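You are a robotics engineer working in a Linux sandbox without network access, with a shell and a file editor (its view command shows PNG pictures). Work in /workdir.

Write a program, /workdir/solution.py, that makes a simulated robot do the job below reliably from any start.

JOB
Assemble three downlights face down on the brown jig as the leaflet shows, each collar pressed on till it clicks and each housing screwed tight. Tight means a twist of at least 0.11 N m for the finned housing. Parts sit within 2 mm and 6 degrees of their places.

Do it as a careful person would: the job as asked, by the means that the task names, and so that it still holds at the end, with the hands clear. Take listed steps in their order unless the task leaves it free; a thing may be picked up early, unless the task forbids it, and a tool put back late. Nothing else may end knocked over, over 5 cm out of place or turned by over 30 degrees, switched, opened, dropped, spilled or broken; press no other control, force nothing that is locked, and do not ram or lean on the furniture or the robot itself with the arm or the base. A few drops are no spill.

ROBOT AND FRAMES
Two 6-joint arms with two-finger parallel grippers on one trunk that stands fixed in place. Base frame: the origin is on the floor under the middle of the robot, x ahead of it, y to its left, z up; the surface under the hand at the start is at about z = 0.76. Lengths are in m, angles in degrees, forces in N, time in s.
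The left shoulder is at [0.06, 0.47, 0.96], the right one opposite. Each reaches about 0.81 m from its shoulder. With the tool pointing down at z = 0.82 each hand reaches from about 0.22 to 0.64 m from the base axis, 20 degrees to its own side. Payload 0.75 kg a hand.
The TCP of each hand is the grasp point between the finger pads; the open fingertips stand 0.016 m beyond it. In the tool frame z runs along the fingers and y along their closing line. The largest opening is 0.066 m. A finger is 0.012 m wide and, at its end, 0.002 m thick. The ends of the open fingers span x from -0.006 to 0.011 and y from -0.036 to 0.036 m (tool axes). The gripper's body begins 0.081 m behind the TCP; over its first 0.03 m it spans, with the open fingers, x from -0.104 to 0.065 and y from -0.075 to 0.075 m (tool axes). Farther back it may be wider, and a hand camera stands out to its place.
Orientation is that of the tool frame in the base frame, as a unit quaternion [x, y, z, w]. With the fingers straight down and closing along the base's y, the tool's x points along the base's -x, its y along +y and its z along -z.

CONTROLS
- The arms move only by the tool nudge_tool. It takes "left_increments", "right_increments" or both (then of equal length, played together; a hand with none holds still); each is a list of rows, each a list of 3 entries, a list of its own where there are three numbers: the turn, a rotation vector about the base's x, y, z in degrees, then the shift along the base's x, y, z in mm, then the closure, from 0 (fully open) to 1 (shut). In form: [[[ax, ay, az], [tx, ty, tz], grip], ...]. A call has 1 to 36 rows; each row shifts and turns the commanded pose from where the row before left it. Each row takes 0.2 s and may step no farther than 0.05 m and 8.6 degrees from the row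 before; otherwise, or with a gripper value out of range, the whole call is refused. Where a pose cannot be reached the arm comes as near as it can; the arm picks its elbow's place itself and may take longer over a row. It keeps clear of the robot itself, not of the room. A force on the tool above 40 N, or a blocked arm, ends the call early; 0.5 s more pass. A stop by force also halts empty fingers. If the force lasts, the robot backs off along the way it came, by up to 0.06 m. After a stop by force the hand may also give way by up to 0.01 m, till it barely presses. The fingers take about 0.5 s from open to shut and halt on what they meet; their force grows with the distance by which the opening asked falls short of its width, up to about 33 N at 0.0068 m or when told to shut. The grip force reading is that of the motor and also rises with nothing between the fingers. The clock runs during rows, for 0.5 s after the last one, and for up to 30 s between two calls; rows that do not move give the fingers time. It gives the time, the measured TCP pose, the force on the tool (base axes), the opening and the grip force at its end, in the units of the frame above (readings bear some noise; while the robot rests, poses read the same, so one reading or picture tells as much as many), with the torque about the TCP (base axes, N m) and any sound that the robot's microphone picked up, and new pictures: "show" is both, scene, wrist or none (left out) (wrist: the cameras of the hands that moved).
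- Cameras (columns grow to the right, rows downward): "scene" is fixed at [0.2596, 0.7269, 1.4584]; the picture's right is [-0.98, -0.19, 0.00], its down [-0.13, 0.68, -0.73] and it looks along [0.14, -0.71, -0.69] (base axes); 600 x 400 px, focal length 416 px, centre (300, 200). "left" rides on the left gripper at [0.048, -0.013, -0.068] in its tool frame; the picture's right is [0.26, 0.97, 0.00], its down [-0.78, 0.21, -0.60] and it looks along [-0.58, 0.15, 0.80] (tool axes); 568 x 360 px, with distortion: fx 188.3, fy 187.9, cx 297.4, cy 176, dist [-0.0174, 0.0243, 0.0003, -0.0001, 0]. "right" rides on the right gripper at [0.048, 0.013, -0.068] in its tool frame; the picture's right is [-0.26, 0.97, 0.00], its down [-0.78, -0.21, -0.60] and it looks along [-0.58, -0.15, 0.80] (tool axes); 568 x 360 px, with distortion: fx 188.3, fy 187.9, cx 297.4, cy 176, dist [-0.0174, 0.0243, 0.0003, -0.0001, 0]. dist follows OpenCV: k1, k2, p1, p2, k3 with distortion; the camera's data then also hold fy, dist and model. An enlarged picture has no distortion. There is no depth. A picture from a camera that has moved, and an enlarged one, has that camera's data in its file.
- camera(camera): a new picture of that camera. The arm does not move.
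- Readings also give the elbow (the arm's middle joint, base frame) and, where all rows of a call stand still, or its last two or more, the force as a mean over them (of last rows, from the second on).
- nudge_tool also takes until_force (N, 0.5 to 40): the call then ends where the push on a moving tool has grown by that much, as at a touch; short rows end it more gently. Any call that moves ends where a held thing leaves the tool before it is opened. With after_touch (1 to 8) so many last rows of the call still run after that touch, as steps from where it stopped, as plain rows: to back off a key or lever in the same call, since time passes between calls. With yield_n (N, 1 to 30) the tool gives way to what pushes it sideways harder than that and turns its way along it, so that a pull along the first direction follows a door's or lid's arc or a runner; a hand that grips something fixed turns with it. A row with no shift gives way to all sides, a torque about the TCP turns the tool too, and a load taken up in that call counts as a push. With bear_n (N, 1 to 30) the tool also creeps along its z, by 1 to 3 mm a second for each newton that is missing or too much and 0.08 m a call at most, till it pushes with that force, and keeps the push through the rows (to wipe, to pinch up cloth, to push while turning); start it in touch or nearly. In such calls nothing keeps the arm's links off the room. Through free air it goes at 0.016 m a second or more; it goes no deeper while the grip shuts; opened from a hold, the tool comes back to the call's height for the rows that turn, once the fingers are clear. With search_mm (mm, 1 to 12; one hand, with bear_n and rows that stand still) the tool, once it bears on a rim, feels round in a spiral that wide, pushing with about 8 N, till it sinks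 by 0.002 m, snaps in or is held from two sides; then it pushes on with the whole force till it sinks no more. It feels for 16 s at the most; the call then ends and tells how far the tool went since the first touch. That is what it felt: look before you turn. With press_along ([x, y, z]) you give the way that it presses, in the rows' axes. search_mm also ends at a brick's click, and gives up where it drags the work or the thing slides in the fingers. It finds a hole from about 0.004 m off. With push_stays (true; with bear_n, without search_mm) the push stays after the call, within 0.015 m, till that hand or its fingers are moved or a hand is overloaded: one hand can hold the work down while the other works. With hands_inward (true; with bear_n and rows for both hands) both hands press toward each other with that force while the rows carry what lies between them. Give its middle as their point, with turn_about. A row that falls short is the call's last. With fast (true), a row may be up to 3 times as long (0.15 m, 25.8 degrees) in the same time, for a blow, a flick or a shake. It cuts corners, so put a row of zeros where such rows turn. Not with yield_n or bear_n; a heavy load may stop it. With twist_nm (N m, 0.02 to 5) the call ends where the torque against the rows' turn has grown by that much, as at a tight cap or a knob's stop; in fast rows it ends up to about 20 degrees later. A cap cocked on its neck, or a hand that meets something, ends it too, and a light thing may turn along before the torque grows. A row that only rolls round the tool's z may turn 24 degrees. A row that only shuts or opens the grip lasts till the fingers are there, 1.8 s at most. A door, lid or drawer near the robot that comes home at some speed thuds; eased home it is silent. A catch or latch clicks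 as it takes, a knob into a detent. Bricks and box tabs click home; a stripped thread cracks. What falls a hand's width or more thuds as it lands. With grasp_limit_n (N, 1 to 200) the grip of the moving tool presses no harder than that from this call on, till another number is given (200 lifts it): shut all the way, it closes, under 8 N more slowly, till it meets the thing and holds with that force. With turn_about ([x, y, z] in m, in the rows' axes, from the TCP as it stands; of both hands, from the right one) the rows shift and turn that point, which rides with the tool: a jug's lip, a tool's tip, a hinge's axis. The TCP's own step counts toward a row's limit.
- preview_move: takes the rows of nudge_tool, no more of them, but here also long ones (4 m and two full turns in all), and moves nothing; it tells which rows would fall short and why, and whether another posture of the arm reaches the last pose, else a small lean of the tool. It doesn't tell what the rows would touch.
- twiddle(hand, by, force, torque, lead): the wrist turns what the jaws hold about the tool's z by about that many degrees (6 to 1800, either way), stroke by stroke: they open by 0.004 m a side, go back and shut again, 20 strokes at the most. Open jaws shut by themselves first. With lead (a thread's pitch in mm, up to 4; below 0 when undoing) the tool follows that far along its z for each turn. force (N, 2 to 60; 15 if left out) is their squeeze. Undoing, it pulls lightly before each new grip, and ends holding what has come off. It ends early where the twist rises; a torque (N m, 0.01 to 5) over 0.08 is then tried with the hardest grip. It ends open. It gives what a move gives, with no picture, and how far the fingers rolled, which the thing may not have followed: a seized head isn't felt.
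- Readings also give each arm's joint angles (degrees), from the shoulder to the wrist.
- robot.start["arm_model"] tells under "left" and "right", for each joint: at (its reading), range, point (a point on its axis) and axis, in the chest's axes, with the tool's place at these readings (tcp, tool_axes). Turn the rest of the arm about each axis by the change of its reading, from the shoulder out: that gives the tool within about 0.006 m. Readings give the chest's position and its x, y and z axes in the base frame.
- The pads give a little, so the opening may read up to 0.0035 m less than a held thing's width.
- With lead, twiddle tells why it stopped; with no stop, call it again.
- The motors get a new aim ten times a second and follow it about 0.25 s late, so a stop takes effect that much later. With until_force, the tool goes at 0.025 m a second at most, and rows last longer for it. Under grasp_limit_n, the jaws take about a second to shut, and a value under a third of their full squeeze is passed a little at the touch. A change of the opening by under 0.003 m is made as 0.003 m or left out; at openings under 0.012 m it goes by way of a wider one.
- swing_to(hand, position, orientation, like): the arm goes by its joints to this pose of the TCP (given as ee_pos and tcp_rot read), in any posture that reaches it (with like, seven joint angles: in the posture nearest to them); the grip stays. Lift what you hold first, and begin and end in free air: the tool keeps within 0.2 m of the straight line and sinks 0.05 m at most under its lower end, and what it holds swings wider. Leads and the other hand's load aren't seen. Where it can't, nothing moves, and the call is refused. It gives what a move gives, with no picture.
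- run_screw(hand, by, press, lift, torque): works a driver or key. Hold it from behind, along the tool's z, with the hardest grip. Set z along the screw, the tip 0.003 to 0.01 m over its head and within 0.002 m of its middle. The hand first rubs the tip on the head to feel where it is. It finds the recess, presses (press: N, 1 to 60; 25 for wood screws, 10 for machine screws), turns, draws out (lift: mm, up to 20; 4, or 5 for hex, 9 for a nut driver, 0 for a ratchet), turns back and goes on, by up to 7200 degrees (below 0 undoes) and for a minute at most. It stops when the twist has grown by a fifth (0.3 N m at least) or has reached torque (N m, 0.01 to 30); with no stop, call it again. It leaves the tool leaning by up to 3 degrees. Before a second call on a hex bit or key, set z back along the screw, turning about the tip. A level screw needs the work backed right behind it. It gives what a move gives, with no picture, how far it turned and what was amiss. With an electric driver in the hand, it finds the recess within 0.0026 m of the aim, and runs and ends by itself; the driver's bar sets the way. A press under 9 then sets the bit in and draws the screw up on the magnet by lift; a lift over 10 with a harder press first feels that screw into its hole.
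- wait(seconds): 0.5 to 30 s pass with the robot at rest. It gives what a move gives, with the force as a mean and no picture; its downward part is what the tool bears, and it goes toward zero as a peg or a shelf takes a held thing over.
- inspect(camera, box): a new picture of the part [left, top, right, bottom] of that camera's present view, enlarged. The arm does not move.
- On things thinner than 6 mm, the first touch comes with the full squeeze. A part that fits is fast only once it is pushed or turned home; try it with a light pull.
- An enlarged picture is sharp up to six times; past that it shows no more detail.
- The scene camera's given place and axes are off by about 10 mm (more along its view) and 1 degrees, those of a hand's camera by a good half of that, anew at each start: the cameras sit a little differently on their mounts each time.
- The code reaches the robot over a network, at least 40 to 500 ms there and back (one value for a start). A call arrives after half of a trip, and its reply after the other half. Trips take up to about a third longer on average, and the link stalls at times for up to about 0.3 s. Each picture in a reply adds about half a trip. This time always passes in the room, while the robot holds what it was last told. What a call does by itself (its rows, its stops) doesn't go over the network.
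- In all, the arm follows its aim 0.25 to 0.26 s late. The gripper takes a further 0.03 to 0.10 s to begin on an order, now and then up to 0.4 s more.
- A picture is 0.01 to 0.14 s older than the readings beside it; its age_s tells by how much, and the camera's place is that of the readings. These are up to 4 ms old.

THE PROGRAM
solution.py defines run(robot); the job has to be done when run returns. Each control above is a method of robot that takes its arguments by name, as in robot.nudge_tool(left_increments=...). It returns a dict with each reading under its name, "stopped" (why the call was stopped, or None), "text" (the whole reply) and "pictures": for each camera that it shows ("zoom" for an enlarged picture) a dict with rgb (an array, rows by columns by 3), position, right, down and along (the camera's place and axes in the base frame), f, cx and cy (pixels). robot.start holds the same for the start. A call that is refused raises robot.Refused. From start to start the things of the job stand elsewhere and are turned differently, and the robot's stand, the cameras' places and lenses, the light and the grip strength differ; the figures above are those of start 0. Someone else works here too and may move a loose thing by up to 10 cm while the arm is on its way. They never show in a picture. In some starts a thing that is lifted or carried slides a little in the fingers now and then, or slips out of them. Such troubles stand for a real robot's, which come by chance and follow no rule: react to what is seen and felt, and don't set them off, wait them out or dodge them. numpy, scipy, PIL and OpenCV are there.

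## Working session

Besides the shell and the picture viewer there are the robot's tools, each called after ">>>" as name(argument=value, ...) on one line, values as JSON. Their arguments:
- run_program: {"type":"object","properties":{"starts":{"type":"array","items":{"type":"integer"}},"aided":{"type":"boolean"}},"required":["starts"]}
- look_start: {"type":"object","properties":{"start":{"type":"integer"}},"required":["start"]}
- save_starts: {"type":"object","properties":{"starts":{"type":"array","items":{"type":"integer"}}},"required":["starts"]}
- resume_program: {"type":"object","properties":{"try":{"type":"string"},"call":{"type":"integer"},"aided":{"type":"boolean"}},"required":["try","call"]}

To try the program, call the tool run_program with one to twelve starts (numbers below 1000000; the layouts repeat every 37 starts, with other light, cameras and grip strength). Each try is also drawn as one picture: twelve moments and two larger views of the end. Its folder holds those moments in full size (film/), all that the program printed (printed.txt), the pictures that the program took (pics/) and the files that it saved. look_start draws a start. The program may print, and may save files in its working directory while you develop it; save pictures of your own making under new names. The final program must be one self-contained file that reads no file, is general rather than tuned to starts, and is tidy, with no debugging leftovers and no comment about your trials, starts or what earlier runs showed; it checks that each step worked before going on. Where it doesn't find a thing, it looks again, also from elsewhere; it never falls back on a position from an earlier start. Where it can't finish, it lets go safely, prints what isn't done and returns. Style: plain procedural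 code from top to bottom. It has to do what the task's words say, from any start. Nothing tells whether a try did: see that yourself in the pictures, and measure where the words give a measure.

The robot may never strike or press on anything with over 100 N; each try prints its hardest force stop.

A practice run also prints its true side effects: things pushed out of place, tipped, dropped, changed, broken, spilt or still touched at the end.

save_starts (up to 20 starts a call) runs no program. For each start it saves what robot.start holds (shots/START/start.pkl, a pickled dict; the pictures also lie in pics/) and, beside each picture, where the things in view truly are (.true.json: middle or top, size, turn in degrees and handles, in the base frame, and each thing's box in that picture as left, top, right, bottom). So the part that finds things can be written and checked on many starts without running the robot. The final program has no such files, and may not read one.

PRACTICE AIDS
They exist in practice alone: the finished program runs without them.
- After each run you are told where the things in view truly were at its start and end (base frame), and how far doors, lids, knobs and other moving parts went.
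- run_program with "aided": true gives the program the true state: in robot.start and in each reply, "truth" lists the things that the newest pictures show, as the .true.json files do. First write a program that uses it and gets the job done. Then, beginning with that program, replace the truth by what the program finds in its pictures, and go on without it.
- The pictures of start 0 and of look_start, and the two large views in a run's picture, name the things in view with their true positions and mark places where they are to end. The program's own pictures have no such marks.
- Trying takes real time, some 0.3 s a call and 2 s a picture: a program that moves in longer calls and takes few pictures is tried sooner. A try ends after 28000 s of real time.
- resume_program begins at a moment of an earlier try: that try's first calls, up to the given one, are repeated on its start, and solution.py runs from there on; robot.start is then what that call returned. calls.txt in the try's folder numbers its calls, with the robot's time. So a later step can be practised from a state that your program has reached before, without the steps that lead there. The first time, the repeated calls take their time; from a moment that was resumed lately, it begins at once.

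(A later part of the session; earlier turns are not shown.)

```bash
cd /workdir; cat src/f_survey.py src/g_plan.py
```

```text
# ---------------------------------------------------------------- finding the parts and the leaflet

SURVEY_BOX = (117, 0, 477, 228)
# A kind's edges may also be found on the kinds before it, so those are told first. With the least score.
LEAST_SCORES = {'ring': 0.57, 'housing': 0.42, 'bowl': 0.74, 'collar': 0.68, 'led': 0.76, 'lens': 0.76}


def station_pose(world, station):
    return shifted(world['jig'], [0, station * PITCH * MM, 0])


def grounded(world, places):
    """The places at the height of the table or, where it lies under them, of the jig."""
    x, y, _ = (places - world['jig'][:3, 3]).T / MM
    on_jig = (x > JIG_NEAR) & (x < JIG_FAR) & (np.abs(y) < JIG_END)
    return np.c_[places[:, :2], TABLE + on_jig * JIG_TOP * MM]


def take_arm(robot, world, side):
    """The arm of this side, with the other one out of its way."""
    park(robot, world['arms'][-side])
    return world['arms'][side]


def viewpoint(arm, place, turn):
    """A pose high above the table from which the camera has this place in the middle of its picture."""
    heading = bearing(arm, place) / 2 + turn
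    for lean in np.arange(0, 36, 5) * DEG:
        back = 0.27 * np.tan(lean + 0.2) - 0.05 - 0.06 * np.sin(lean)
        pose = pointing(place + about_z(heading) @ [-back, 0, 0.19], heading, lean)
        if np.isfinite(strain(arm, pose)):
            break
    return pose


def look_over(robot, world, places, turn=0.0):
    """Views of these places on the table, each by the arm of its side."""
    views = []
    for x, y in places:
        arm = take_arm(robot, world, 1 if y > 0 else -1)
        if arm['opening'] < OPEN:
            set_fingers(robot, arm, OPEN)
        go_high(robot, arm, viewpoint(arm, np.array([np.clip(x, 0.26, 0.68), y, TABLE]), turn))
        views.append(look(robot, arm, SURVEY_BOX))
    return views


def table_grid(world, shift=0.0):
    """Places whose views cover the table, in a serpentine."""
    rows = world['jig'][1, 3] + (np.arange(-2.5, 3) + shift) * 0.18
    return [(x, y) for k, y in enumerate(rows) for x in (0.28, 0.41, 0.54, 0.67)[::1 if k % 2 else -1]]


def candidates(world, view, kind):
    """Scores and places of whatever in a view might be a part of this kind."""
    eye, shape = view['camera'][:3, 3], SHAPES[kind]
    tiles = grounded(world, eye + shift_grid(320, 320, 40))
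    tiles = tiles[(np.abs(tiles[:, 0] - 0.49) < 0.31) & (np.linalg.norm(tiles - eye, axis=1) < 0.44)]
    busy = cv2.blur((np.linalg.norm(view['directions'], axis=2) > 0.7) * view['free'].astype(np.float32), (41, 41))
    shifts, found = shift_grid(20, 20, 2), []
    for tile in tiles[sample(busy, project(view, tiles + shape['top'] * UP)[0]) > 0.03]:
        scores = match(view, shape, frame(tile), shifts)[0]
        if scores.max() > 0.75 * LEAST_SCORES[kind]:
            found.append((scores.max(), tile + shifts[scores.argmax()]))
    return found


def assess(views, kind, place):
    """How well the views bear out a part of this kind near a place: score, weight of the views, and place."""
    shape, shifts = SHAPES[kind], shift_grid(4, 4, 1)
    scores, weights, places = [0.0], [0.02], [place]
    for view in views:
        distance = np.linalg.norm(view['camera'][:3, 3] - place)
        top = project(view, place[None] + shape['top'] * UP)[0]
        if distance < 0.46 and sample(view['free'], top)[0]:
            agreement, seen = match(view, shape, frame(place), shifts)
            best = agreement.argmax()
            scores.append(agreement[best])
            weights.append(seen[best] ** 4 * (0.3 / distance) ** 3)
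            places.append(place + shifts[best])
    return np.average(scores, 0, weights), sum(weights), np.average(places, 0, weights)


def turned_to_ears(views, pose, step, doubt):
    """A ring's pose, which may be so many mm off, turned in steps to where the views show its ears."""
    ears, shifts = make_shape(EARS), shift_grid(doubt, doubt, 1)
    views = [view for view in views if np.linalg.norm((view['camera'] - pose)[:3, 3]) < 0.42]
    poses = [pose @ frame(turn=spin * UP) for spin in np.arange(-np.pi / 2, np.pi / 2, step)]
    return max(poses, key=lambda pose: sum(np.prod(match(view, ears, pose, shifts), 0).max() for view in views))


def is_vacant(world, kind, place):
    """Whether a part of this kind could lie here, given the stations and the parts that are known."""
    taken = [(station_pose(world, k), 0.03) for k in (-1, 0, 1)]
    taken += [(part['pose'], SHAPES[part['kind']]['radius']) for part in world['parts'] if part['pose'] is not None]
    return all(np.linalg.norm(pose[:2, 3] - place[:2]) > radius + SHAPES[kind]['radius'] - 0.008
               for pose, radius in taken)


def find_parts(world, views):
    """Forgets the loose parts that the views show to be gone, and finds places for the missing ones."""
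    for part in world['parts']:
        if part['pose'] is not None and part['station'] is None:
            score, weight, _ = assess(views, part['kind'], part['pose'][:3, 3])
            if weight > 0.6 and score < LEAST_SCORES[part['kind']] - 0.15:
                part['pose'] = None
    for kind, least in LEAST_SCORES.items():
        missing = [part for part in world['parts'] if part['kind'] == kind and part['pose'] is None]
        if not missing:
            continue
        places = []
        for _, place in sorted((one for view in views for one in candidates(world, view, kind)), key=lambda c: -c[0]):
            if is_vacant(world, kind, place) and all(np.linalg.norm(place - other) > 0.005 for other in places):
                places.append(place)
        for score, _, place in sorted((assess(views, kind, place) for place in places), key=lambda a: -a[0]):
            if missing and score > least and is_vacant(world, kind, place):
                pose = frame(place)
                missing.pop()['pose'] = turned_to_ears(views, pose, 3 * DEG, 3) if kind == 'ring' else pose
                print('found', kind, round(score, 2), place)  #dev


def find_leaflet(world, views):
    """The pose of the middle of the leaflet's foot."""
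    shifts, best = shift_grid(60, 260, 3), (-1, None)
    views = [view for view in views if view['camera'][0, 3] > 0.3]
    for yaw in np.arange(-6, 7, 2) * DEG:
        guess = frame(world['jig'][:3, 3] + [0.16, 0.1, 0], yaw * UP)
        agreement, seen = np.stack([match(view, LEAFLET_SHAPE, guess, shifts) for view in views], 1)
        scores = (agreement * (0.2 + 0.8 * seen)).sum(0) / (seen.sum(0) + 0.5)
        if scores.max() > best[0]:
            best = scores.max(), shifted(guess, shifts[scores.argmax()])
    print('leaflet', round(best[0], 2), best[1][:3, 3] - world['jig'][:3, 3])  #dev
    return best[1]


def seat_pose(world, kind, station):
    """Where a part belongs at a station, with a ring's ears along the jig."""
    return station_pose(world, station) @ frame(PARTS[kind]['seat'] * MM * UP, np.pi / 2 * UP)


def stacked(world, station):
    """The shapes and poses of the parts at a station, by their kinds."""
    return {part['kind']: (SHAPES[part['kind']], part['pose']) for part in world['parts'] if part['station'] == station}


def search(robot, world, part):
    """Looks for a missing part around where it was last seen, then over the whole table from other sides."""
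    x, y = part['last seen'][:2]
    nearby = [(x, y), (x + 0.09, y + 0.08), (x - 0.09, y + 0.08), (x - 0.09, y - 0.08), (x + 0.09, y - 0.08)]
    for places, turn in ((nearby, 0), (table_grid(world, 0.3), 20), (table_grid(world, -0.3), -20)):
        find_parts(world, look_over(robot, world, places, turn * DEG))
        for station in (-1, 0, 1):
            seat = seat_pose(world, part['kind'], station)
            if (part['pose'] is None and part['guesses'] < 2 and part['kind'] not in stacked(world, station)
                    and np.linalg.norm(seat[:2, 3] - (x, y)) < 0.04):
                part['pose'], part['guesses'] = seat, part['guesses'] + 1
        if part['pose'] is not None:
            return True
    return False


# ---------------------------------------------------------------- keeping clear and choosing grips

HEADINGS = np.arange(-180, 180, 10) * DEG
LEANS = np.array([0, 8, 15, 21, 27, 32, 36, 40, 43, 46, 50, 54]) * DEG
HARD, BLOCKED = 14, 100  # costs of a grip that is better avoided, and of one that touches something
PAD_EDGE = 7.8 * MM


def box_points(xs, ys, zs):
    return np.stack(np.meshgrid(xs, ys, zs), -1).reshape(-1, 3) * MM


BODY = np.vstack([box_points(np.linspace(-107, 68, 7), np.linspace(-78, 78, 7), [-78]),
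                  box_points([27, 48], np.linspace(-38, 38, 5), [-58]),
                  box_points([62], np.linspace(-38, 38, 5), [-68]),
                  box_points([-107, 68], [-78, 0, 78], [-125]), box_points([-55, 55], [-55, 55], [-170, -220])])


def finger_points(opening):
    """Points along the edges of both fingers, in the tool frame."""
    shares = np.array([0, 0.08, 0.17, 0.28, 0.4, 0.55, 0.75, 1, 1.3])[:, None, None]
    corners = [finger_corners(opening, side) for side in (-1, 1)]
    return np.vstack([(block[:4] + shares * (block[4:] - block[:4])).reshape(-1, 3) for block in corners])


def posts(world, apart_from=None):
    """Upright cylinders (x, y, top, radius) for the parts, pins and bosses, without those around a given axis."""
    pins = [(x, y, PIN_TOP, 3.5) for x, y in PINS] + [(0, 0, BOSS[1], BOSS[0] + 1)]
    things = [(station_pose(world, k), pins) for k in (-1, 0, 1)]
    for part in world['parts']:
        if part['pose'] is not None:
            shape = SHAPES[part['kind']]
            things.append((part['pose'], [(0, 0, 3, 35.5), (0, 0, 13, 24.7), (-38.5, 0, 11, 6.5), (38.5, 0, 11, 6.5)]
                           if part['kind'] == 'ring' else [(0, 0, shape['top'] / MM, shape['radius'] / MM)]))
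    rows = np.vstack([np.c_[apply(pose, np.array(own)[:, :3] * MM), np.array(own)[:, 3] * MM] for pose, own in things])
    return rows if apart_from is None else rows[np.linalg.norm(rows[:, :2] - apart_from[:2], axis=1) > 0.005]


def gaps(world, cylinders, points):
    """The least distance of the points from each of the cylinders, from the jig's board and from the leaflet."""
    aside = np.linalg.norm(points[:, None, :2] - cylinders[:, :2], axis=2) - cylinders[:, 3]
    x, y, z = (points - world['jig'][:3, 3]).T / MM
    board = np.max([JIG_NEAR - x, x - JIG_FAR, np.abs(y) - JIG_END, z - JIG_TOP], 0).min() * MM
    x, y, z = apply(inverse(world['leaflet']), points).T / MM
    in_front = z * np.cos(LEAFLET_SLOPE) - x * np.sin(LEAFLET_SLOPE)
    sheet = (np.max([in_front, np.abs(y) - LEAFLET_HALF, z - LEAFLET_TOP], 0).min() - 4) * MM
    return np.r_[np.maximum(aside, points[:, 2:] - cylinders[:, 2]).min(0), board, sheet]


def grip_opening(kind):
    return min(OPEN, (PARTS[kind]['width'] + 11) * MM)


def grip_pose(kind, place, heading, lean):
    """The tool pose that holds a part of this kind standing at place."""
    axes, pad = leaning(heading, lean), (3 + 6 * np.sin(lean)) * MM
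    height = PARTS[kind]['hold'] * MM + (PAD_EDGE - pad) * np.sin(lean)
    return frame(place + height * UP - axes @ [pad, 0, FINGERTIP], axes)


def grip_costs(world, arm, kind, place, care=1.0):
    """For each heading and lean, how awkward it is to hold a part at this place; infinite beyond reach.

    The more care the work there takes, the more a lean counts. So does a side from which it was hard to see.
    """
    costs = np.full((len(HEADINGS), len(LEANS)), np.inf)
    cylinders = posts(world, apart_from=place)
    cylinders = cylinders[np.linalg.norm(cylinders[:, :2] - place[:2], axis=1) < 0.22]
    hand = np.vstack([BODY, finger_points(grip_opening(kind))])
    poor = [unit(eye - spot) for seen, spot, eye in world['poor views']
            if seen == kind and np.linalg.norm((spot - place)[:2]) < 0.02]
    for (row, column), _ in np.ndenumerate(costs):
        turn, lean = wrap(HEADINGS[row] - bearing(arm, place)), LEANS[column]
        if abs(turn) > 88 * DEG:
            continue
        pose = grip_pose(kind, place, HEADINGS[row], lean)
        cost = strain(arm, pose)
        if np.isfinite(cost):
            points = apply(pose, hand)
            room = np.r_[gaps(world, cylinders, points), points[:len(BODY), 2].min() - TABLE] / MM
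            crowding = (np.clip(9 - room, 0, 12) / 3) ** 2 + HARD * (room < 1) + BLOCKED * (room < -1.5)
            side = unit((pose @ arm['mount'])[:3, 3] - place)
            cost += crowding.sum() + sum(7 * np.exp(-(np.linalg.norm(side - other) / 0.3) ** 2) for other in poor)
            costs[row, column] = cost + care * (lean / (18 * DEG)) ** 2 + (turn / (70 * DEG)) ** 2
    return costs


def best_grip(costs):
    """The cheapest heading and lean."""
    row, column = np.unravel_index(costs.argmin(), costs.shape)
    return HEADINGS[row], LEANS[column]


def best_carry(arm, taking, leaving, turn=None):
    """The cheapest way for an arm to take and leave a part at one lean, given both places' grip costs.

    A ring has to be turned by a given angle on the way, give or take half a turn.
    """
    total = taking[:, None] + leaving[None]
    if turn is not None:
        total[np.abs(wrap(HEADINGS[None] - HEADINGS[:, None] - turn, np.pi)) > 5.1 * DEG] = np.inf
    first, last, column = np.unravel_index(total.argmin(), total.shape)
    return {'cost': total.min(), 'arm': arm, 'heading': HEADINGS[first], 'end heading': HEADINGS[last],
            'lean': LEANS[column]}


def resting_places(world, kind, origin):
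    """Some roomy places on the near half of the table for a part that is taken from origin."""
    near = world['jig'][0, 3] - 0.21
    places = np.array([(x, y, TABLE) for x in np.arange(near, 0.47, 0.015) for y in np.arange(-0.2, 0.21, 0.015)])
    cylinders = posts(world, apart_from=origin)
    cylinders[:, 2] = np.inf
    room = np.array([gaps(world, cylinders, place[None]).min() for place in places])
    merit = np.minimum(room, 0.09) - 0.15 * np.abs(places[:, 1]) - 0.15 * places[:, 0]
    chosen = []
    for k in np.argsort(-merit):
        if (room[k] > SHAPES[kind]['radius'] + 0.016 and len(chosen) < 7
                and all(np.linalg.norm(places[k] - other) > 0.05 for other in chosen + [origin])):
            chosen.append(places[k])
    return chosen


def plan_carry(world, part, station=None):
    """The next carry for a part: to a station, or to a place on the table from where it can go on.

    Without a station it is only to be set aside.
    """
    kind, arms = part['kind'], list(world['arms'].values())
    taking = [grip_costs(world, arm, kind, part['pose'][:3, 3]) for arm in arms]
    carries, detour = [{'cost': np.inf}], 4 + 2 * part['carries']
    if station is not None:
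        seat = seat_pose(world, kind, station)
        seating = [grip_costs(world, arm, kind, seat[:3, 3], care=2) for arm in arms]
        turn = heading_of(seat) - heading_of(part['pose']) if kind == 'ring' else None
        carries = [{**best_carry(*way, turn), 'place': None} for way in zip(arms, taking, seating)]
        if min(carry['cost'] for carry in carries) < np.min(taking) + np.min(seating) + detour:
            return min(carries, key=lambda carry: carry['cost'])
    for place in resting_places(world, kind, part['pose'][:3, 3]):
        resting = [grip_costs(world, arm, kind, place, care=0.5) for arm in arms]
        onward = 0 if station is None else min(best_carry(*way)['cost'] for way in zip(arms, resting, seating))
        for arm, take, leave in zip(arms, taking, resting):
            carry = best_carry(arm, take, leave)
            carries.append({**carry, 'cost': carry['cost'] + onward + detour, 'place': place})
    return min(carries, key=lambda carry: carry['cost'])


def loose_parts(world):
    return [part for part in world['parts'] if part['station'] is None and part['pose'] is not None]


def awkwardness(world, part):
    """The cost of the best grip on a part where it lies."""
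    return min(grip_costs(world, arm, part['kind'], part['pose'][:3, 3]).min() for arm in world['arms'].values())


def worst_neighbour(world, part):
    """The loose part, if there is one, that makes it hard to grip this one."""
    worst, best = None, awkwardness(world, part) - 4
    for other in loose_parts(world) if best + 4 > HARD else []:
        if other is not part and np.linalg.norm(other['pose'][:3, 3] - part['pose'][:3, 3]) < 0.2:
            cost = awkwardness({**world, 'parts': [one for one in world['parts'] if one is not other]}, part)
            if cost < best and awkwardness(world, other) < BLOCKED:
                worst, best = other, cost
    return worst


def travel(robot, world, arm, goal):
    """Lifts the hand and what it holds just clear of the things on its way, crosses over, and lowers it to goal."""
    here, cylinders = tool_pose(arm), posts(world)
    hand = np.vstack([BODY, finger_points(max(arm['opening'], arm['width']))])
    if arm['load']:
        reach = 46 if arm['load']['kind'] == 'ring' else SHAPES[arm['load']['kind']]['radius'] / MM
        rim = np.vstack([circle(reach, 0, count=16)[0], circle(reach / 2, 0, count=6)[0]])
        hand = np.vstack([hand, apply(arm['held'], rim)])
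    for level in TABLE + np.arange(0.025 if arm['load'] else 0.095, 0.24, 0.01):
        ends = [within_reach(arm, shifted(pose, max(0.0, level - pose[2, 3]) * UP)) for pose in (here, goal)]
        way = [apply(pose, hand) for pose in ramp(arm, *ends, 0.015)]
        if all(min(gaps(world, cylinders, points).min(), points[:, 2].min() - TABLE) > 0.012 for points in way):
            break
    reply = move(robot, arm, *ends, pace=0.03 if arm['load'] else 0.045)
    return reply if reply['stopped'] or ends[1][2, 3] < goal[2, 3] + 0.002 else move(robot, arm, goal, pace=0.015)
```

```bash
cd /workdir; cat src/h_handle.py
```

```text
# ---------------------------------------------------------------- taking parts and setting them down

LYING = np.array([3 * MM, 3 * MM, 1.5 * MM, 0.6 * DEG, 0.6 * DEG, 4 * DEG])
FIXED = np.array([1.8 * MM, 1.8 * MM, 1.5 * MM, 0.5 * DEG, 0.5 * DEG, 2 * DEG])
HELD = np.array([1.5 * MM, 1.5 * MM, 1.5 * MM, 2 * DEG, 2 * DEG, 3 * DEG])
LOOSE = np.array([5 * MM, 5 * MM, 5 * MM, 10 * DEG, 10 * DEG, 10 * DEG])


def outline(kind, pose, margin):
    """Points around a part, this many mm clear of it."""
    radius = max(SHAPES[kind]['radius'], np.abs(SHAPES[kind]['points'][:, :2]).max()) / MM + margin
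    return apply(pose, np.vstack([circle(radius, z, count=12)[0] for z in (0, SHAPES[kind]['top'] / MM)]))


def station_outline(world, station):
    return outline('ring', seat_pose(world, 'ring', station), 3)


def attitudes(kind, pose, most):
    """The pose tipped about its grip in all directions by up to so much, and a housing also turned by part of a fin."""
    grip = frame(PARTS[kind]['hold'] * MM * UP) if kind in PARTS else np.eye(4)
    tilts = [tilt for tilt in shift_grid(most / DEG, most / DEG, 8) / MM * DEG if np.linalg.norm(tilt) <= most]
    spins = np.arange(-11.25, 11, 2.25 if len(tilts) == 1 else 5.625) * DEG if kind == 'housing' else [0]
    return [pose @ grip @ frame(turn=tilt) @ frame(turn=spin * UP) @ inverse(grip) for tilt in tilts for spin in spins]


def is_edge_on(view, shape, pose):
    """Whether the eye is so nearly level with a part's top that any straight edge would bear out its rims."""
    return unit(apply(inverse(pose), view['camera'][:3, 3]) - shape['top'] * UP)[2] < np.sin(13 * DEG)


def locate(view, kind, guess, slack, others=()):
    """Searches a view for a part in the neighbourhood of a guess, and fits its pose."""
    shape, camera, reach = SHAPES[kind], view['camera'], 3 * slack[0] / MM
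    pixel = np.linalg.norm(guess[:3, 3] - camera[:3, 3]) / view['f'] / MM
    blur = max(1.4, reach / pixel / 22)
    rough = {**view, 'directions': edge_directions(smooth(view['rgb'], blur), 0.14 / blur)}
    layers = np.array([shift_grid(reach, reach, 1.4 * blur * pixel) + [0, 0, depth * reach * MM]
                       for depth in (-0.6, -0.3, 0, 0.3, 0.6)]) @ camera[:3, :3].T
    doubt, starts = 0.01 * ((layers / slack[:3]) ** 2).sum(2), []
    for pose in attitudes(kind, guess, 2.5 * slack[3]):
        scores = match(rough, shape, pose, layers.reshape(-1, 3), others)[0].reshape(doubt.shape) - doubt
        scores -= 0.3 * is_edge_on(view, shape, pose)
        starts += [(row.max(), pose, shifts[row.argmax()]) for row, shifts in zip(scores, layers)]
    fits = [refine(view, shape, pose, slack, (3 * blur, 2 * blur, 4, 2.5, 1.5), others, shifted(pose, shift))
            for _, pose, shift in sorted(starts, key=lambda start: -start[0])[:6]]
    fit = max(fits, key=lambda fit: fit['share'] - 0.01 * np.sum(((fit['pose'] - guess)[:3, 3] / slack[:3]) ** 2))
    LOG.append(('locate', TAG[0], kind, view, guess, slack, [p for _, p in others], fit))  #dev
    print('    ', TAG[0], 'LOOSE' * (slack is LOOSE), kind, round(fit['share'], 2), difference(fit['pose'], guess) / np.repeat([MM, DEG], 3))  #dev
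    return fit


def sight(world, view, kind, guess, slack):
    """Fits a part's pose in a view, and tells whether it is found and whether it is clear to see.

    A part that isn't plainly where it should be is sought more widely. A poor view is noted, to be avoided.
    """
    fit, plain = locate(view, kind, guess, slack), PARTS[kind]['plain']
    if fit['share'] < plain:
        wide = locate(view, kind, guess, LOOSE)
        if wide['share'] > max(fit['share'] + 0.12, plain - 0.06) and not is_edge_on(view, SHAPES[kind], wide['pose']):
            fit = wide
    fit['found'], fit['clear'] = fit['share'] > plain - 0.22, fit['share'] > plain - 0.1
    if fit['found'] and kind == 'ring':
        fit['pose'] = turned_to_ears([view], fit['pose'], 0.5 * DEG, 0)
    if not fit['clear']:
        print('   POOR view', kind, round(fit['share'], 2))  #dev
        world['poor views'].append((kind, guess[:3, 3], view['camera'][:3, 3]))
    return fit


def lose(part):
    part['last seen'], part['pose'] = part['pose'][:3, 3], None


def clearance(kind):
    """The shift that takes the open fingers from around a part to well above it."""
    return (SHAPES[kind]['top'] + (14 - PARTS[kind]['hold']) * MM) * UP


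def rise_clear(robot, arm, kind):
    move(robot, arm, within_reach(arm, shifted(tool_pose(arm), clearance(kind))), pace=0.012)


def let_go(robot, arm):
    """Takes the push off what is held, opens the fingers and lifts them clear."""
    part = arm['load']
    relax(robot, arm)
    part['pose'], arm['load'] = levelled(tool_pose(arm) @ arm['held']), None
    set_fingers(robot, arm, grip_opening(part['kind']) - 2 * MM)
    rise_clear(robot, arm, part['kind'])


def is_gripped(arm, kind):
    return abs(arm['width'] / MM - PARTS[kind]['width']) < 3


def fetch(robot, world, part, carry):
    """Looks closely at a part and grips it, if it still is where the carry was planned from; tells whether it did."""
    arm, kind, planned = carry['arm'], part['kind'], part['pose']
    hold = PARTS[kind]['hold'] * MM * UP

    def above(height):
        place = apply(part['pose'], hold) - hold + height * UP
        return grip_pose(kind, place, carry['heading'], carry['lean'])

    over = SHAPES[kind]['top'] - hold[2]
    arm['opening'] = grip_opening(kind)
    travel(robot, world, arm, above(over + 0.025))
    for last in (False, True):
        TAG[0] = 'fetch'  #dev
        fit = sight(world, look_at(robot, arm, outline(kind, part['pose'], 12)), kind, part['pose'], LYING)
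        if not fit['found']:
            lose(part)
            return False
        part['pose'], change = fit['pose'], difference(fit['pose'], planned)
        if np.linalg.norm(change[:2]) > 0.007 or (kind == 'ring' and abs(change[5]) > 7 * DEG):
            return False
        if not last:
            move(robot, arm, within_reach(arm, above(over + 0.006)), pace=0.006)
    descend(robot, arm, above(0))
    set_fingers(robot, arm, (PARTS[kind]['width'] - 10) * MM)
    print('   width', arm['width'], difference(tool_pose(arm), above(0)) / np.repeat([MM, DEG], 3))  #dev
    arm['load'], arm['held'] = part, inverse(tool_pose(arm)) @ part['pose']
    gripped = is_gripped(arm, kind)
    if gripped:
        arm['held'] = shifted(arm['held'], [0, -apply(arm['held'], hold)[1], 0])
    else:
        let_go(robot, arm)
    lose(part)
    return gripped


def still_held(arm):
    """Whether the part is still in the fingers; if it isn't, it is marked as missing around the hand."""
    part = arm['load']
    if part and not is_gripped(arm, part['kind']):
        part['last seen'], part['guesses'], arm['load'] = tool_pose(arm)[:3, 3], 0, None
        print('The part is LOST', part['kind'], arm['width'], part['last seen'], CLOCK())  #dev
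    return arm['load'] is not None


def sight_held(robot, world, arm, also=np.zeros((0, 3))):
    """Looks how the part sits in the fingers, and returns the view, which also holds the given points."""
    kind, guess = arm['load']['kind'], tool_pose(arm) @ arm['held']
    view = look_at(robot, arm, np.vstack([outline(kind, guess, 6), also]))
    TAG[0] = 'held'  #dev
    fit = sight(world, view, kind, guess, HELD)
    if fit['found']:
        arm['held'] = inverse(view['tool']) @ fit['pose']
    return view


def facing(arm, place, heading):
    """The pose of the held part that stands level at place while the tool has this heading."""
    closing = inverse(arm['held'])[:2, 1]
    return frame(place, (heading + np.pi / 2 - np.arctan2(closing[1], closing[0])) * UP)


def holding(arm, pose, height=0.0):
    """The tool pose that holds the part this high above a pose."""
    return shifted(pose @ inverse(arm['held']), height * UP)


def set_down(robot, world, carry):
    """Puts the held part down at the carry's place."""
    arm, part, place = carry['arm'], carry['arm']['load'], carry['place']

    def above(height):
        return holding(arm, facing(arm, place, carry['end heading']), height)

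    travel(robot, world, arm, above(0.014))
    if still_held(arm):
        sight_held(robot, world, arm)
        move(robot, arm, above(0.006), above(-0.002), pace=0.003)
    if still_held(arm) and (tool_pose(arm) @ arm['held'])[2, 3] > place[2] + 0.002:
        move(robot, arm, above(-0.006), pace=0.002)
    if still_held(arm):
        print('   set down', (tool_pose(arm) @ arm['held'])[:3, 3] / MM - carry['place'] / MM)  #dev
        let_go(robot, arm)
        part['pose'][2, 3] = place[2]


def put_away(robot, world, arm):
    """Puts the held part on the roomy place that suits its present grip best, else back where it came from."""
    kind = arm['load']['kind']
    column = np.abs(LEANS - np.arccos(np.clip(-arm['held'][2, 2], -1, 1))).argmin()
    places = resting_places(world, kind, tool_pose(arm)[:3, 3]) + [arm['load']['last seen']]
    costs = np.array([grip_costs(world, arm, kind, place)[:, column] for place in places])
    costs[-1] += HARD
    place, row = np.unravel_index(costs.argmin(), costs.shape)
    set_down(robot, world, {'arm': arm, 'place': places[place], 'end heading': HEADINGS[row]})


def find_seat(world, view, kind, station, pose):
    """Where a view puts the seat of a part that now has this pose, going by the jig or by the ring on it."""
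    others = {**stacked(world, station), kind: (SHAPES[kind], pose)}
    base, nominal = ('jig', station_pose(world, station)) if kind == 'ring' else ('ring', others.pop('ring')[1])
    TAG[0] = 'base'  #dev
    fit = locate(view, base, nominal, FIXED, list(others.values()))
    return shifted(seat_pose(world, kind, station), (fit['pose'] - nominal)[:3, 3] * (fit['share'] > 0.35))


def sight_seat(robot, world, arm, station, heading):
    """Looks at the held part and at the station; returns the seated pose for a tool of about this heading."""
    kind = arm['load']['kind']
    view = sight_held(robot, world, arm, station_outline(world, station))
    return turned_for(arm, find_seat(world, view, kind, station, view['tool'] @ arm['held']), heading)


def turned_for(arm, seat, heading):
    """A seat, turned as far as the held part allows to suit a tool of this heading."""
    free = facing(arm, seat[:3, 3], heading)
    if arm['load']['kind'] != 'ring':
        return free
    return free @ frame(turn=wrap(heading_of(seat) - heading_of(free), np.pi) * UP)


def standing_off(kind, pose, seat):
    """How high the highest point of a part's foot stands above its seat."""
    return pose[2, 3] - seat[2, 3] + SHAPES[kind]['radius'] * np.linalg.norm(pose[:2, 2])


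def insert(robot, world, carry, station):
    """Brings the held part onto its seat at a station; tells whether it got there."""
    arm, heading = carry['arm'], carry['end heading']
    kind = arm['load']['kind']
    free, correction = PARTS[kind]['free'] * MM, np.zeros(3)
    seat = turned_for(arm, seat_pose(world, kind, station), heading)
    travel(robot, world, arm, holding(arm, seat, 0.05 if kind == 'housing' else free + 0.016))
    if still_held(arm):
        move(robot, arm, holding(arm, sight_seat(robot, world, arm, station, heading), free + 0.005), pace=0.005)
    for _ in range(5):
        if not still_held(arm):
            break
        goal = shifted(sight_seat(robot, world, arm, station, heading), correction)
        print('   aim', (tool_pose(arm) @ arm['held'] - goal)[:3, 3] / MM)  #dev
        move(robot, arm, holding(arm, goal, free), holding(arm, goal, -0.002), pace=0.002)
        if not still_held(arm):
            break
        seat = sight_seat(robot, world, arm, station, heading)
        pose = tool_pose(arm) @ arm['held']
        miss = (seat - pose)[:3, 3]
        print('   down', -miss / MM, 'off', round(standing_off(kind, pose, seat) / MM, 1), TRUTH(seat))  #dev
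        if standing_off(kind, pose, seat) < 1.8 * MM:
            return True
        correction += 0.5 * np.clip(miss, -3 * MM, 3 * MM) * [1, 1, np.linalg.norm(miss[:2]) < MM]
        move(robot, arm, shifted(tool_pose(arm), max(free + 0.006 + miss[2], 0.005) * UP), pace=0.005)
    return False


def sight_placed(robot, world, arm, part, station):
    """Looks at a part that stands free at a station, if need be from other sides, till it is clear to see.

    Returns its pose, or None, and its seat as the best view has it.
    """
    kind, fits = part['kind'], []
    over = part['pose'][:3, 3] + clearance(kind)
    for again in (False, True, True, True):
        if again:
            travel(robot, world, arm, grip_pose(kind, over, *best_grip(grip_costs(world, arm, kind, over, care=0.4))))
        view = look_at(robot, arm, np.vstack([outline(kind, part['pose'], 8), station_outline(world, station)]))
        seat = find_seat(world, view, kind, station, part['pose'])
        TAG[0] = 'after'  #dev
        guess = shifted(part['pose'], (seat - seat_pose(world, kind, station))[:3, 3])
        fits.append({**sight(world, view, kind, guess, HELD), 'seat': seat})
        if fits[-1]['clear']:
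            break
    fit = max(fits, key=lambda fit: fit['share'])
    if fit['found']: print('   after', (fit['pose'] - fit['seat'])[:3, 3] / MM, 'off', round(standing_off(kind, fit['pose'], fit['seat']) / MM, 1), TRUTH(seat))  #dev
    return fit['pose'] if fit['found'] else None, fit['seat']


def is_seated(robot, world, arm, part, station):
    """Looks whether a part that was let go at a station sits on its seat, and notes where it is."""
    kind = part['kind']
    part['pose'] = frame(seat_pose(world, kind, station)[:3, 3], part['pose'][:3, :3])
    pose, seat = sight_placed(robot, world, arm, part, station)
    if pose is None:
        lose(part)
        return False
    part['pose'] = pose
    aligned = kind != 'ring' or abs(wrap(heading_of(pose) - heading_of(seat), np.pi)) < 5 * DEG
    return aligned and np.linalg.norm((pose - seat)[:2, 3]) < 2 * MM and standing_off(kind, pose, seat) < 1.6 * MM


def press_home(robot, world, part):
    """Presses a collar down with a fingertip on either side of its nub; tells whether it clicked.

    A leaning hand's tips slide ahead as the wrist gives under the push, so they set down short of the middle.
    """
    place, station = part['pose'][:3, 3], part['station']
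    costs = {side: grip_costs(world, arm, 'led', place + COLLAR_SHOULDER * UP) for side, arm in world['arms'].items()}
    side = min(costs, key=lambda side: costs[side].min())
    heading, lean = best_grip(costs[side])
    arm, axes = take_arm(robot, world, side), leaning(heading, lean)
    touch = axes @ [PAD_EDGE if lean else 0.003, 0, FINGERTIP] + axes[:, 2] * [0.019, 0.019, 0]
    for force in (20, 24, 28):
        travel(robot, world, arm, frame(place + (COLLAR_SHOULDER + 0.025) * UP - touch, axes))
        set_fingers(robot, arm, grip_opening('collar'))
        view = look_at(robot, arm, np.vstack([outline('collar', part['pose'], 5), station_outline(world, station)]))
        top = find_seat(world, view, 'collar', station, part['pose'])[:3, 3] + COLLAR_SHOULDER * UP
        arm['opening'] = 0.023
        move(robot, arm, frame(top + 0.008 * UP - touch, axes), pace=0.005)
        move(robot, arm, frame(top - 0.002 * UP - touch, axes), pace=0.003)
        print('   touch', (tool_pose(arm)[:3, 3] + touch - top) / MM, arm['name'], lean / DEG)  #dev
        reply = drive(robot, arm, [arm['aim']] * 10, bear_n=force, press_along=[0, 0, -1])
        print('   press', force, (tool_pose(arm)[:3, 3] + touch - top) / MM, reply[arm['name'] + '_contact_force'])  #dev
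        move(robot, arm, shifted(tool_pose(arm), 0.022 * UP), pace=0.008)
        if 'snap' in reply['text'] or 'click' in reply['text']:
            return True
    return False


def plan_strokes(world, part):
    """The arm, lean and headings from first to last that turn a housing farthest without strain."""
    best = {'merit': -np.inf}
    for arm in world['arms'].values():
        costs = grip_costs(world, arm, 'housing', part['pose'][:3, 3])
        for column, lean in enumerate(LEANS):
            for first in range(len(HEADINGS)):
                for count in range(1, 13):
                    merit = 14 * np.log(count) - costs[first - np.arange(count + 1), column].max()
                    if merit > best['merit']:
                        best = {'merit': merit, 'arm': arm, 'lean': lean, 'first': HEADINGS[first],
                                'stroke': count * 10 * DEG}
    return best


def turn_housing(robot, world, plan, part, most):
    """Turns a housing stroke by stroke, clockwise by at most this angle or back by a negative one.

    Returns how far it went, and whether it stopped there against the twist in two strokes running.
    """
    arm, way = plan['arm'], np.sign(most)
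    first = plan['first'] if way > 0 else plan['first'] - plan['stroke']

    def arc(start, end, step):
        shares = np.linspace(0, 1, 2 + int(abs(end - start) / step))[1:]
        return [grip_pose('housing', place, start + (end - start) * share, plan['lean']) for share in shares]

    arm['opening'] = OPEN
    travel(robot, world, arm, shifted(grip_pose('housing', part['pose'][:3, 3], first, plan['lean']), 0.035 * UP))
    view = look_at(robot, arm, outline('housing', part['pose'], 8))
    place = locate(view, 'housing', part['pose'], LYING)['pose'][:3, 3]
    height, total, stops = place[2], 0.0, 0
    move(robot, arm, grip_pose('housing', place, first, plan['lean']), pace=0.008)
    while stops < 2 and abs(total) < abs(most):
        set_fingers(robot, arm, 0.04)
        before = tool_pose(arm)
        reply = follow(robot, arm, arc(first, first - way * plan['stroke'], 5 * DEG), twist_nm=TWIST[way])
        turn = -difference(tool_pose(arm), before)[5]
        print('   stroke', round(turn / DEG), round(total / DEG), arm['width'], reply[arm['name'] + '_ft_torque'], reply[arm['name'] + '_contact_force'], TRUTH(part['pose']))  #dev
        total, stops = total + turn, stops + 1 if reply['stopped'] else 0
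        place[2] = height - np.clip(total / (2 * np.pi) * THREAD, -SCREW_TRAVEL, SCREW_TRAVEL)
        relax(robot, arm)
        set_fingers(robot, arm, OPEN)
        follow(robot, arm, arc(first - turn, first, 7 * DEG))
    rise_clear(robot, arm, 'housing')
    part['pose'] = levelled(frame(place, part['pose'][:3, :3]))
    return total, stops == 2


def screw_tight(robot, world, part):
    """Screws a housing down till it is tight, and tells whether it is. One that binds on the way is undone."""
    plan = plan_strokes(world, part)
    print('   strokes', plan['arm']['name'], plan['lean'] / DEG, plan['first'] / DEG, plan['stroke'] / DEG)  #dev
    take_arm(robot, world, plan['arm']['side'])
    turned_by, tight = turn_housing(robot, world, plan, part, 1500 * DEG)
    pose, seat = sight_placed(robot, world, plan['arm'], part, part['station'])
    print('   tight', tight, round(turned_by / DEG))  #dev
    if tight and pose is not None and pose[2, 3] < seat[2, 3] - SCREW_TRAVEL + 1.5 * MM:
        return True
    turn_housing(robot, world, plan, part, -abs(turned_by) - 90 * DEG)
    return False
```

```bash
cd /workdir; cat src/i_run.py dbg.py st.py
```

```text
# ---------------------------------------------------------------- the job

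FASTENINGS = {'collar': press_home, 'housing': screw_tight}


def take(robot, world, part, carry):
    """Fetches a part for a carry that has been planned; tells whether it is in the fingers."""
    print(part['kind'], part['pose'][:3, 3], carry['arm']['name'], round(carry['cost'], 1), np.round([carry['heading'] / DEG, carry['end heading'] / DEG, carry['lean'] / DEG]), carry['place'], CLOCK())  #dev
    take_arm(robot, world, carry['arm']['side'])
    held = fetch(robot, world, part, carry)
    part['carries'] += held
    return held


def set_aside(robot, world, part):
    """Moves a loose part to a roomy place."""
    for _ in range(3):
        if part['pose'] is None and not search(robot, world, part):
            return
        carry = plan_carry(world, part)
        if carry['cost'] >= BLOCKED:
            return
        if take(robot, world, part, carry):
            return set_down(robot, world, carry)


def clear_the_way(robot, world, kind):
    """Before a step, moves the parts that it would shut in, and those that are in the way of its own."""
    built = [{'kind': kind, 'pose': seat_pose(world, kind, station), 'station': station} for station in (-1, 0, 1)]
    later = {**world, 'parts': world['parts'] + built}
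    for part in loose_parts(world):
        if part['pose'] is None or awkwardness(later, part) < HARD:
            continue
        for _ in range(2):
            neighbour = part['pose'] is not None and worst_neighbour(world, part)
            if neighbour:
                set_aside(robot, world, neighbour)
        if part['pose'] is not None and awkwardness(later, part) > max(HARD, awkwardness(world, part) + 3):
            set_aside(robot, world, part)


def fit_one(robot, world, kind, stations):
    """Fits one part of a kind at one of these stations; returns that station, or None if it didn't work out."""
    loose = [part for part in world['parts'] if part['kind'] == kind and part['station'] is None]
    for _ in range(14):
        if all(part['pose'] is None for part in loose) and not search(robot, world, loose[0]):
            return None
        plans = [(plan_carry(world, part, station), part, station)
                 for part in loose if part['pose'] is not None for station in stations]
        carry, part, station = min(plans, key=lambda plan: plan[0]['cost'])
        if carry['cost'] >= BLOCKED:
            print('The plan is blocked', kind, carry['cost'])  #dev
            return None
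        arm, loose = carry['arm'], [part]
        if not take(robot, world, part, carry):
            continue
        if carry['place'] is not None:
            set_down(robot, world, carry)
            continue
        if not insert(robot, world, carry, station):
            if still_held(arm):
                put_away(robot, world, arm)
            continue
        let_go(robot, arm)
        stations = [station]
        if not is_seated(robot, world, arm, part, station):
            continue
        part['station'] = station
        part['pose'] = frame(seat_pose(world, kind, station)[:3, 3], heading_of(part['pose']) * UP)
        if kind not in FASTENINGS or FASTENINGS[kind](robot, world, part):
            return station
        print('The fastening failed', kind)  #dev
        part['station'] = None
    return None


def assemble(robot, world):
    """Calibrates, finds the parts, and does each of the leaflet's steps at all stations; ends at one that fails."""
    arms = world['arms']
    for arm in arms.values():
        relax(robot, arm)
    for side in (1, -1):
        world['jig'] = calibrate(robot, take_arm(robot, world, side), world['jig'])
        if world['jig'] is None:
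            return
    views = look_over(robot, world, table_grid(world))
    LOG.append(('survey', views, world['jig'], {k: dict(a) for k, a in arms.items()}))  #dev
    world['leaflet'] = find_leaflet(world, views)
    find_parts(world, views)
    for part in world['parts']:
        if part['pose'] is None and not search(robot, world, part):
            break
    for kind in PARTS:
        clear_the_way(robot, world, kind)
        stations = [0, 1, -1]
        while stations:
            station = fit_one(robot, world, kind, stations[:1] if kind == 'housing' else stations)
            if station is None:
                return
            stations.remove(station)


def withdraw(robot, world):
    """Puts down whatever is still held, and takes both hands clear."""
    for arm in sorted(world['arms'].values(), key=lambda arm: arm['parked']):
        if still_held(arm):
            put_away(robot, world, arm)
        park(robot, arm)


def report(world):
    """Prints what isn't done."""
    for kind in PARTS:
        missing = sum(part['kind'] == kind and part['station'] is None for part in world['parts'])
        if missing:
            print(f'Not done: {missing} of 3 of the kind "{kind}" not fitted.')
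    if all(part['station'] is not None for part in world['parts']):
        print('All three downlights are assembled.')


def run(robot):
    robot = Spy(robot)  #dev
    parts = [{'kind': kind, 'pose': None, 'last seen': AHEAD, 'station': None, 'carries': 0, 'guesses': 0}
             for kind in PARTS for _ in range(3)]
    arms = {1: new_arm(robot.start, 'left'), -1: new_arm(robot.start, 'right')}
    world = {'arms': arms, 'parts': parts, 'jig': None, 'leaflet': None, 'poor views': []}
    WORLD.append(world)  #dev
    for stage in (assemble, withdraw):
        try:
            stage(robot, world)
        except Exception as error:  # whatever ends the work, the hands still have to let go and come clear
            print('The work was broken off:', repr(error))
            print('The trace', __import__('traceback').format_exc())  #dev
        finally:  #dev
            save()  #dev
    report(world)

import pickle,time
class Log(list):
    def append(s,e):
        def thin(v):
            if 'thin' not in v: v['thin']={k:x for k,x in v.items() if k not in('image','directions','free')}; v['thin']['free']=np.packbits(v['free'])
            return v['thin']
        if e[0]=='locate': e=e[:3]+(thin(e[3]),)+e[4:]
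        if e[0]=='survey': e=(e[0],[thin(v) for v in e[1]])+e[2:]
        list.append(s,e)
LOG=Log(); TAG=['']; WORLD=[]; LAST={}
np.set_printoptions(precision=2,suppress=True,linewidth=200)
def slim(x,memo):
    if isinstance(x,dict):
        if id(x) not in memo:
            memo[id(x)]={}; memo[id(x)].update({k:slim(v,memo) for k,v in x.items() if k not in('image','directions','solid')})
        return memo[id(x)]
    if isinstance(x,(list,tuple)): return [slim(v,memo) for v in x]
    return x
def save(): pickle.dump(slim(list(LOG)+[('world',WORLD[0])],{}),open('log.pkl','wb'))
class Spy:
    def __init__(s,r): s.r=r; s.start=r.start; s.Refused=r.Refused; LAST['robot']=r; LAST['n']=0
    def __getattr__(s,n):
        def f(**k):
            r=getattr(s.r,n)(**k); LAST['n']+=1
            if 'clock' in r: LAST['clock']=r['clock']
            if n=='inspect' and 'truth' in r: LOG.append(('truth',r['truth']))
            if 'truth' in r: LAST['truth']=r['truth']
            for l in r.get('text','').split('\n'):
                if l.startswith('heard'): print('   HEARD',l)
            return r
        return f
def CLOCK(): return f"t={LAST.get('clock')} call={LAST['n']} cpu={time.process_time():.0f}"
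def TRUTH(pose):
    if 'truth' not in LAST: return ''
    T=LAST['truth']; T=T['things'] if isinstance(T,dict) else T
    b=np.mean([a['base'] for a in WORLD[0]['arms'].values()],0); p=pose[:3,3]-b
    return ' '.join(f"{t['name'].split()[-1][:3]}({t['centre'][0]*1e3:.0f},{t['centre'][1]*1e3:.0f},{t['foot_top_z'][0]*1e3-760:.0f}-{t['foot_top_z'][1]*1e3-760:.0f},t{t['tilt']}"+(f",y{t['yaw']:.0f})" if t['name'][0] in 'tf' else ')') for t in sorted(T,key=lambda t:t['centre'][2]) if np.hypot(t['centre'][0]-p[0],t['centre'][1]-p[1])<0.03)
DEVTXT=open('dev.txt','w'); import builtins
def print(*a):
    builtins.print(*a,file=DEVTXT,flush=True)
    if isinstance(a[0],str) and a[0].startswith(('Not ','The ','All ')): builtins.print(*a)
"""st.py run: compact digest of dev.txt"""
import re,glob,sys,numpy as np
def vec(s): return np.array([float(x) for x in s.split()])
for f in sorted(glob.glob(f'runs/{int(sys.argv[1]):03d}_*/dev.txt')):
    out=[]; odd=[]; found=[]
    for l in open(f):
        m=re.match(r'(ring|bowl|lens|collar|led|housing) \[.*?\] (\w+) (\S+) \[(.*?)\] (\S+)',l)
        if m: out.append(f" {m[1][:3]}:{m[2][0]}{vec(m[4])[2]:.0f}"+('' if m[5]=='None' else '>')); last=l
        elif l.startswith('found'): found.append(float(l.split()[2]))
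        elif l.startswith('   down'): out[-1]+='d'
        elif l.startswith('   slid'): out[-1]+='s'
        elif l.startswith('   aim') and 'REP' in l: out[-1]+='/'
        elif l.startswith('   miss'): out[-1]+='m'
        elif 'POOR' in l: out[-1]+='P'
        elif 'LOOSE' in l: out[-1]+='L'
        elif l.startswith('   press'): out[-1]+='p'
        elif l.startswith('   tight'): out[-1]+='T'+l.split()[2]
        elif l.startswith('   after'):
            o=float(re.search(r'off (\S+)',l)[1])
            if o>1.0: out[-1]+=f'[{o}]'
        elif l.startswith('The') or 'REFUSED' in l or 'Not' in l: out[-1:]=[(out[-1] if out else '')+' !'+l.strip()[:40]+'!']
        elif 'STOPPED' in l and 'torque' not in l and 'twist' not in l and 'left the tool' not in l: out[-1:]=[(out[-1] if out else '')+' S:'+l.strip()[8:70]]
        elif 'HEARD' in l and not re.search('snap|click',l): out[-1]+=' H:'+l.strip()[12:50]
    print(f.split('/')[1],f'found {len(found)}',''.join(out),last.split()[-1])
```

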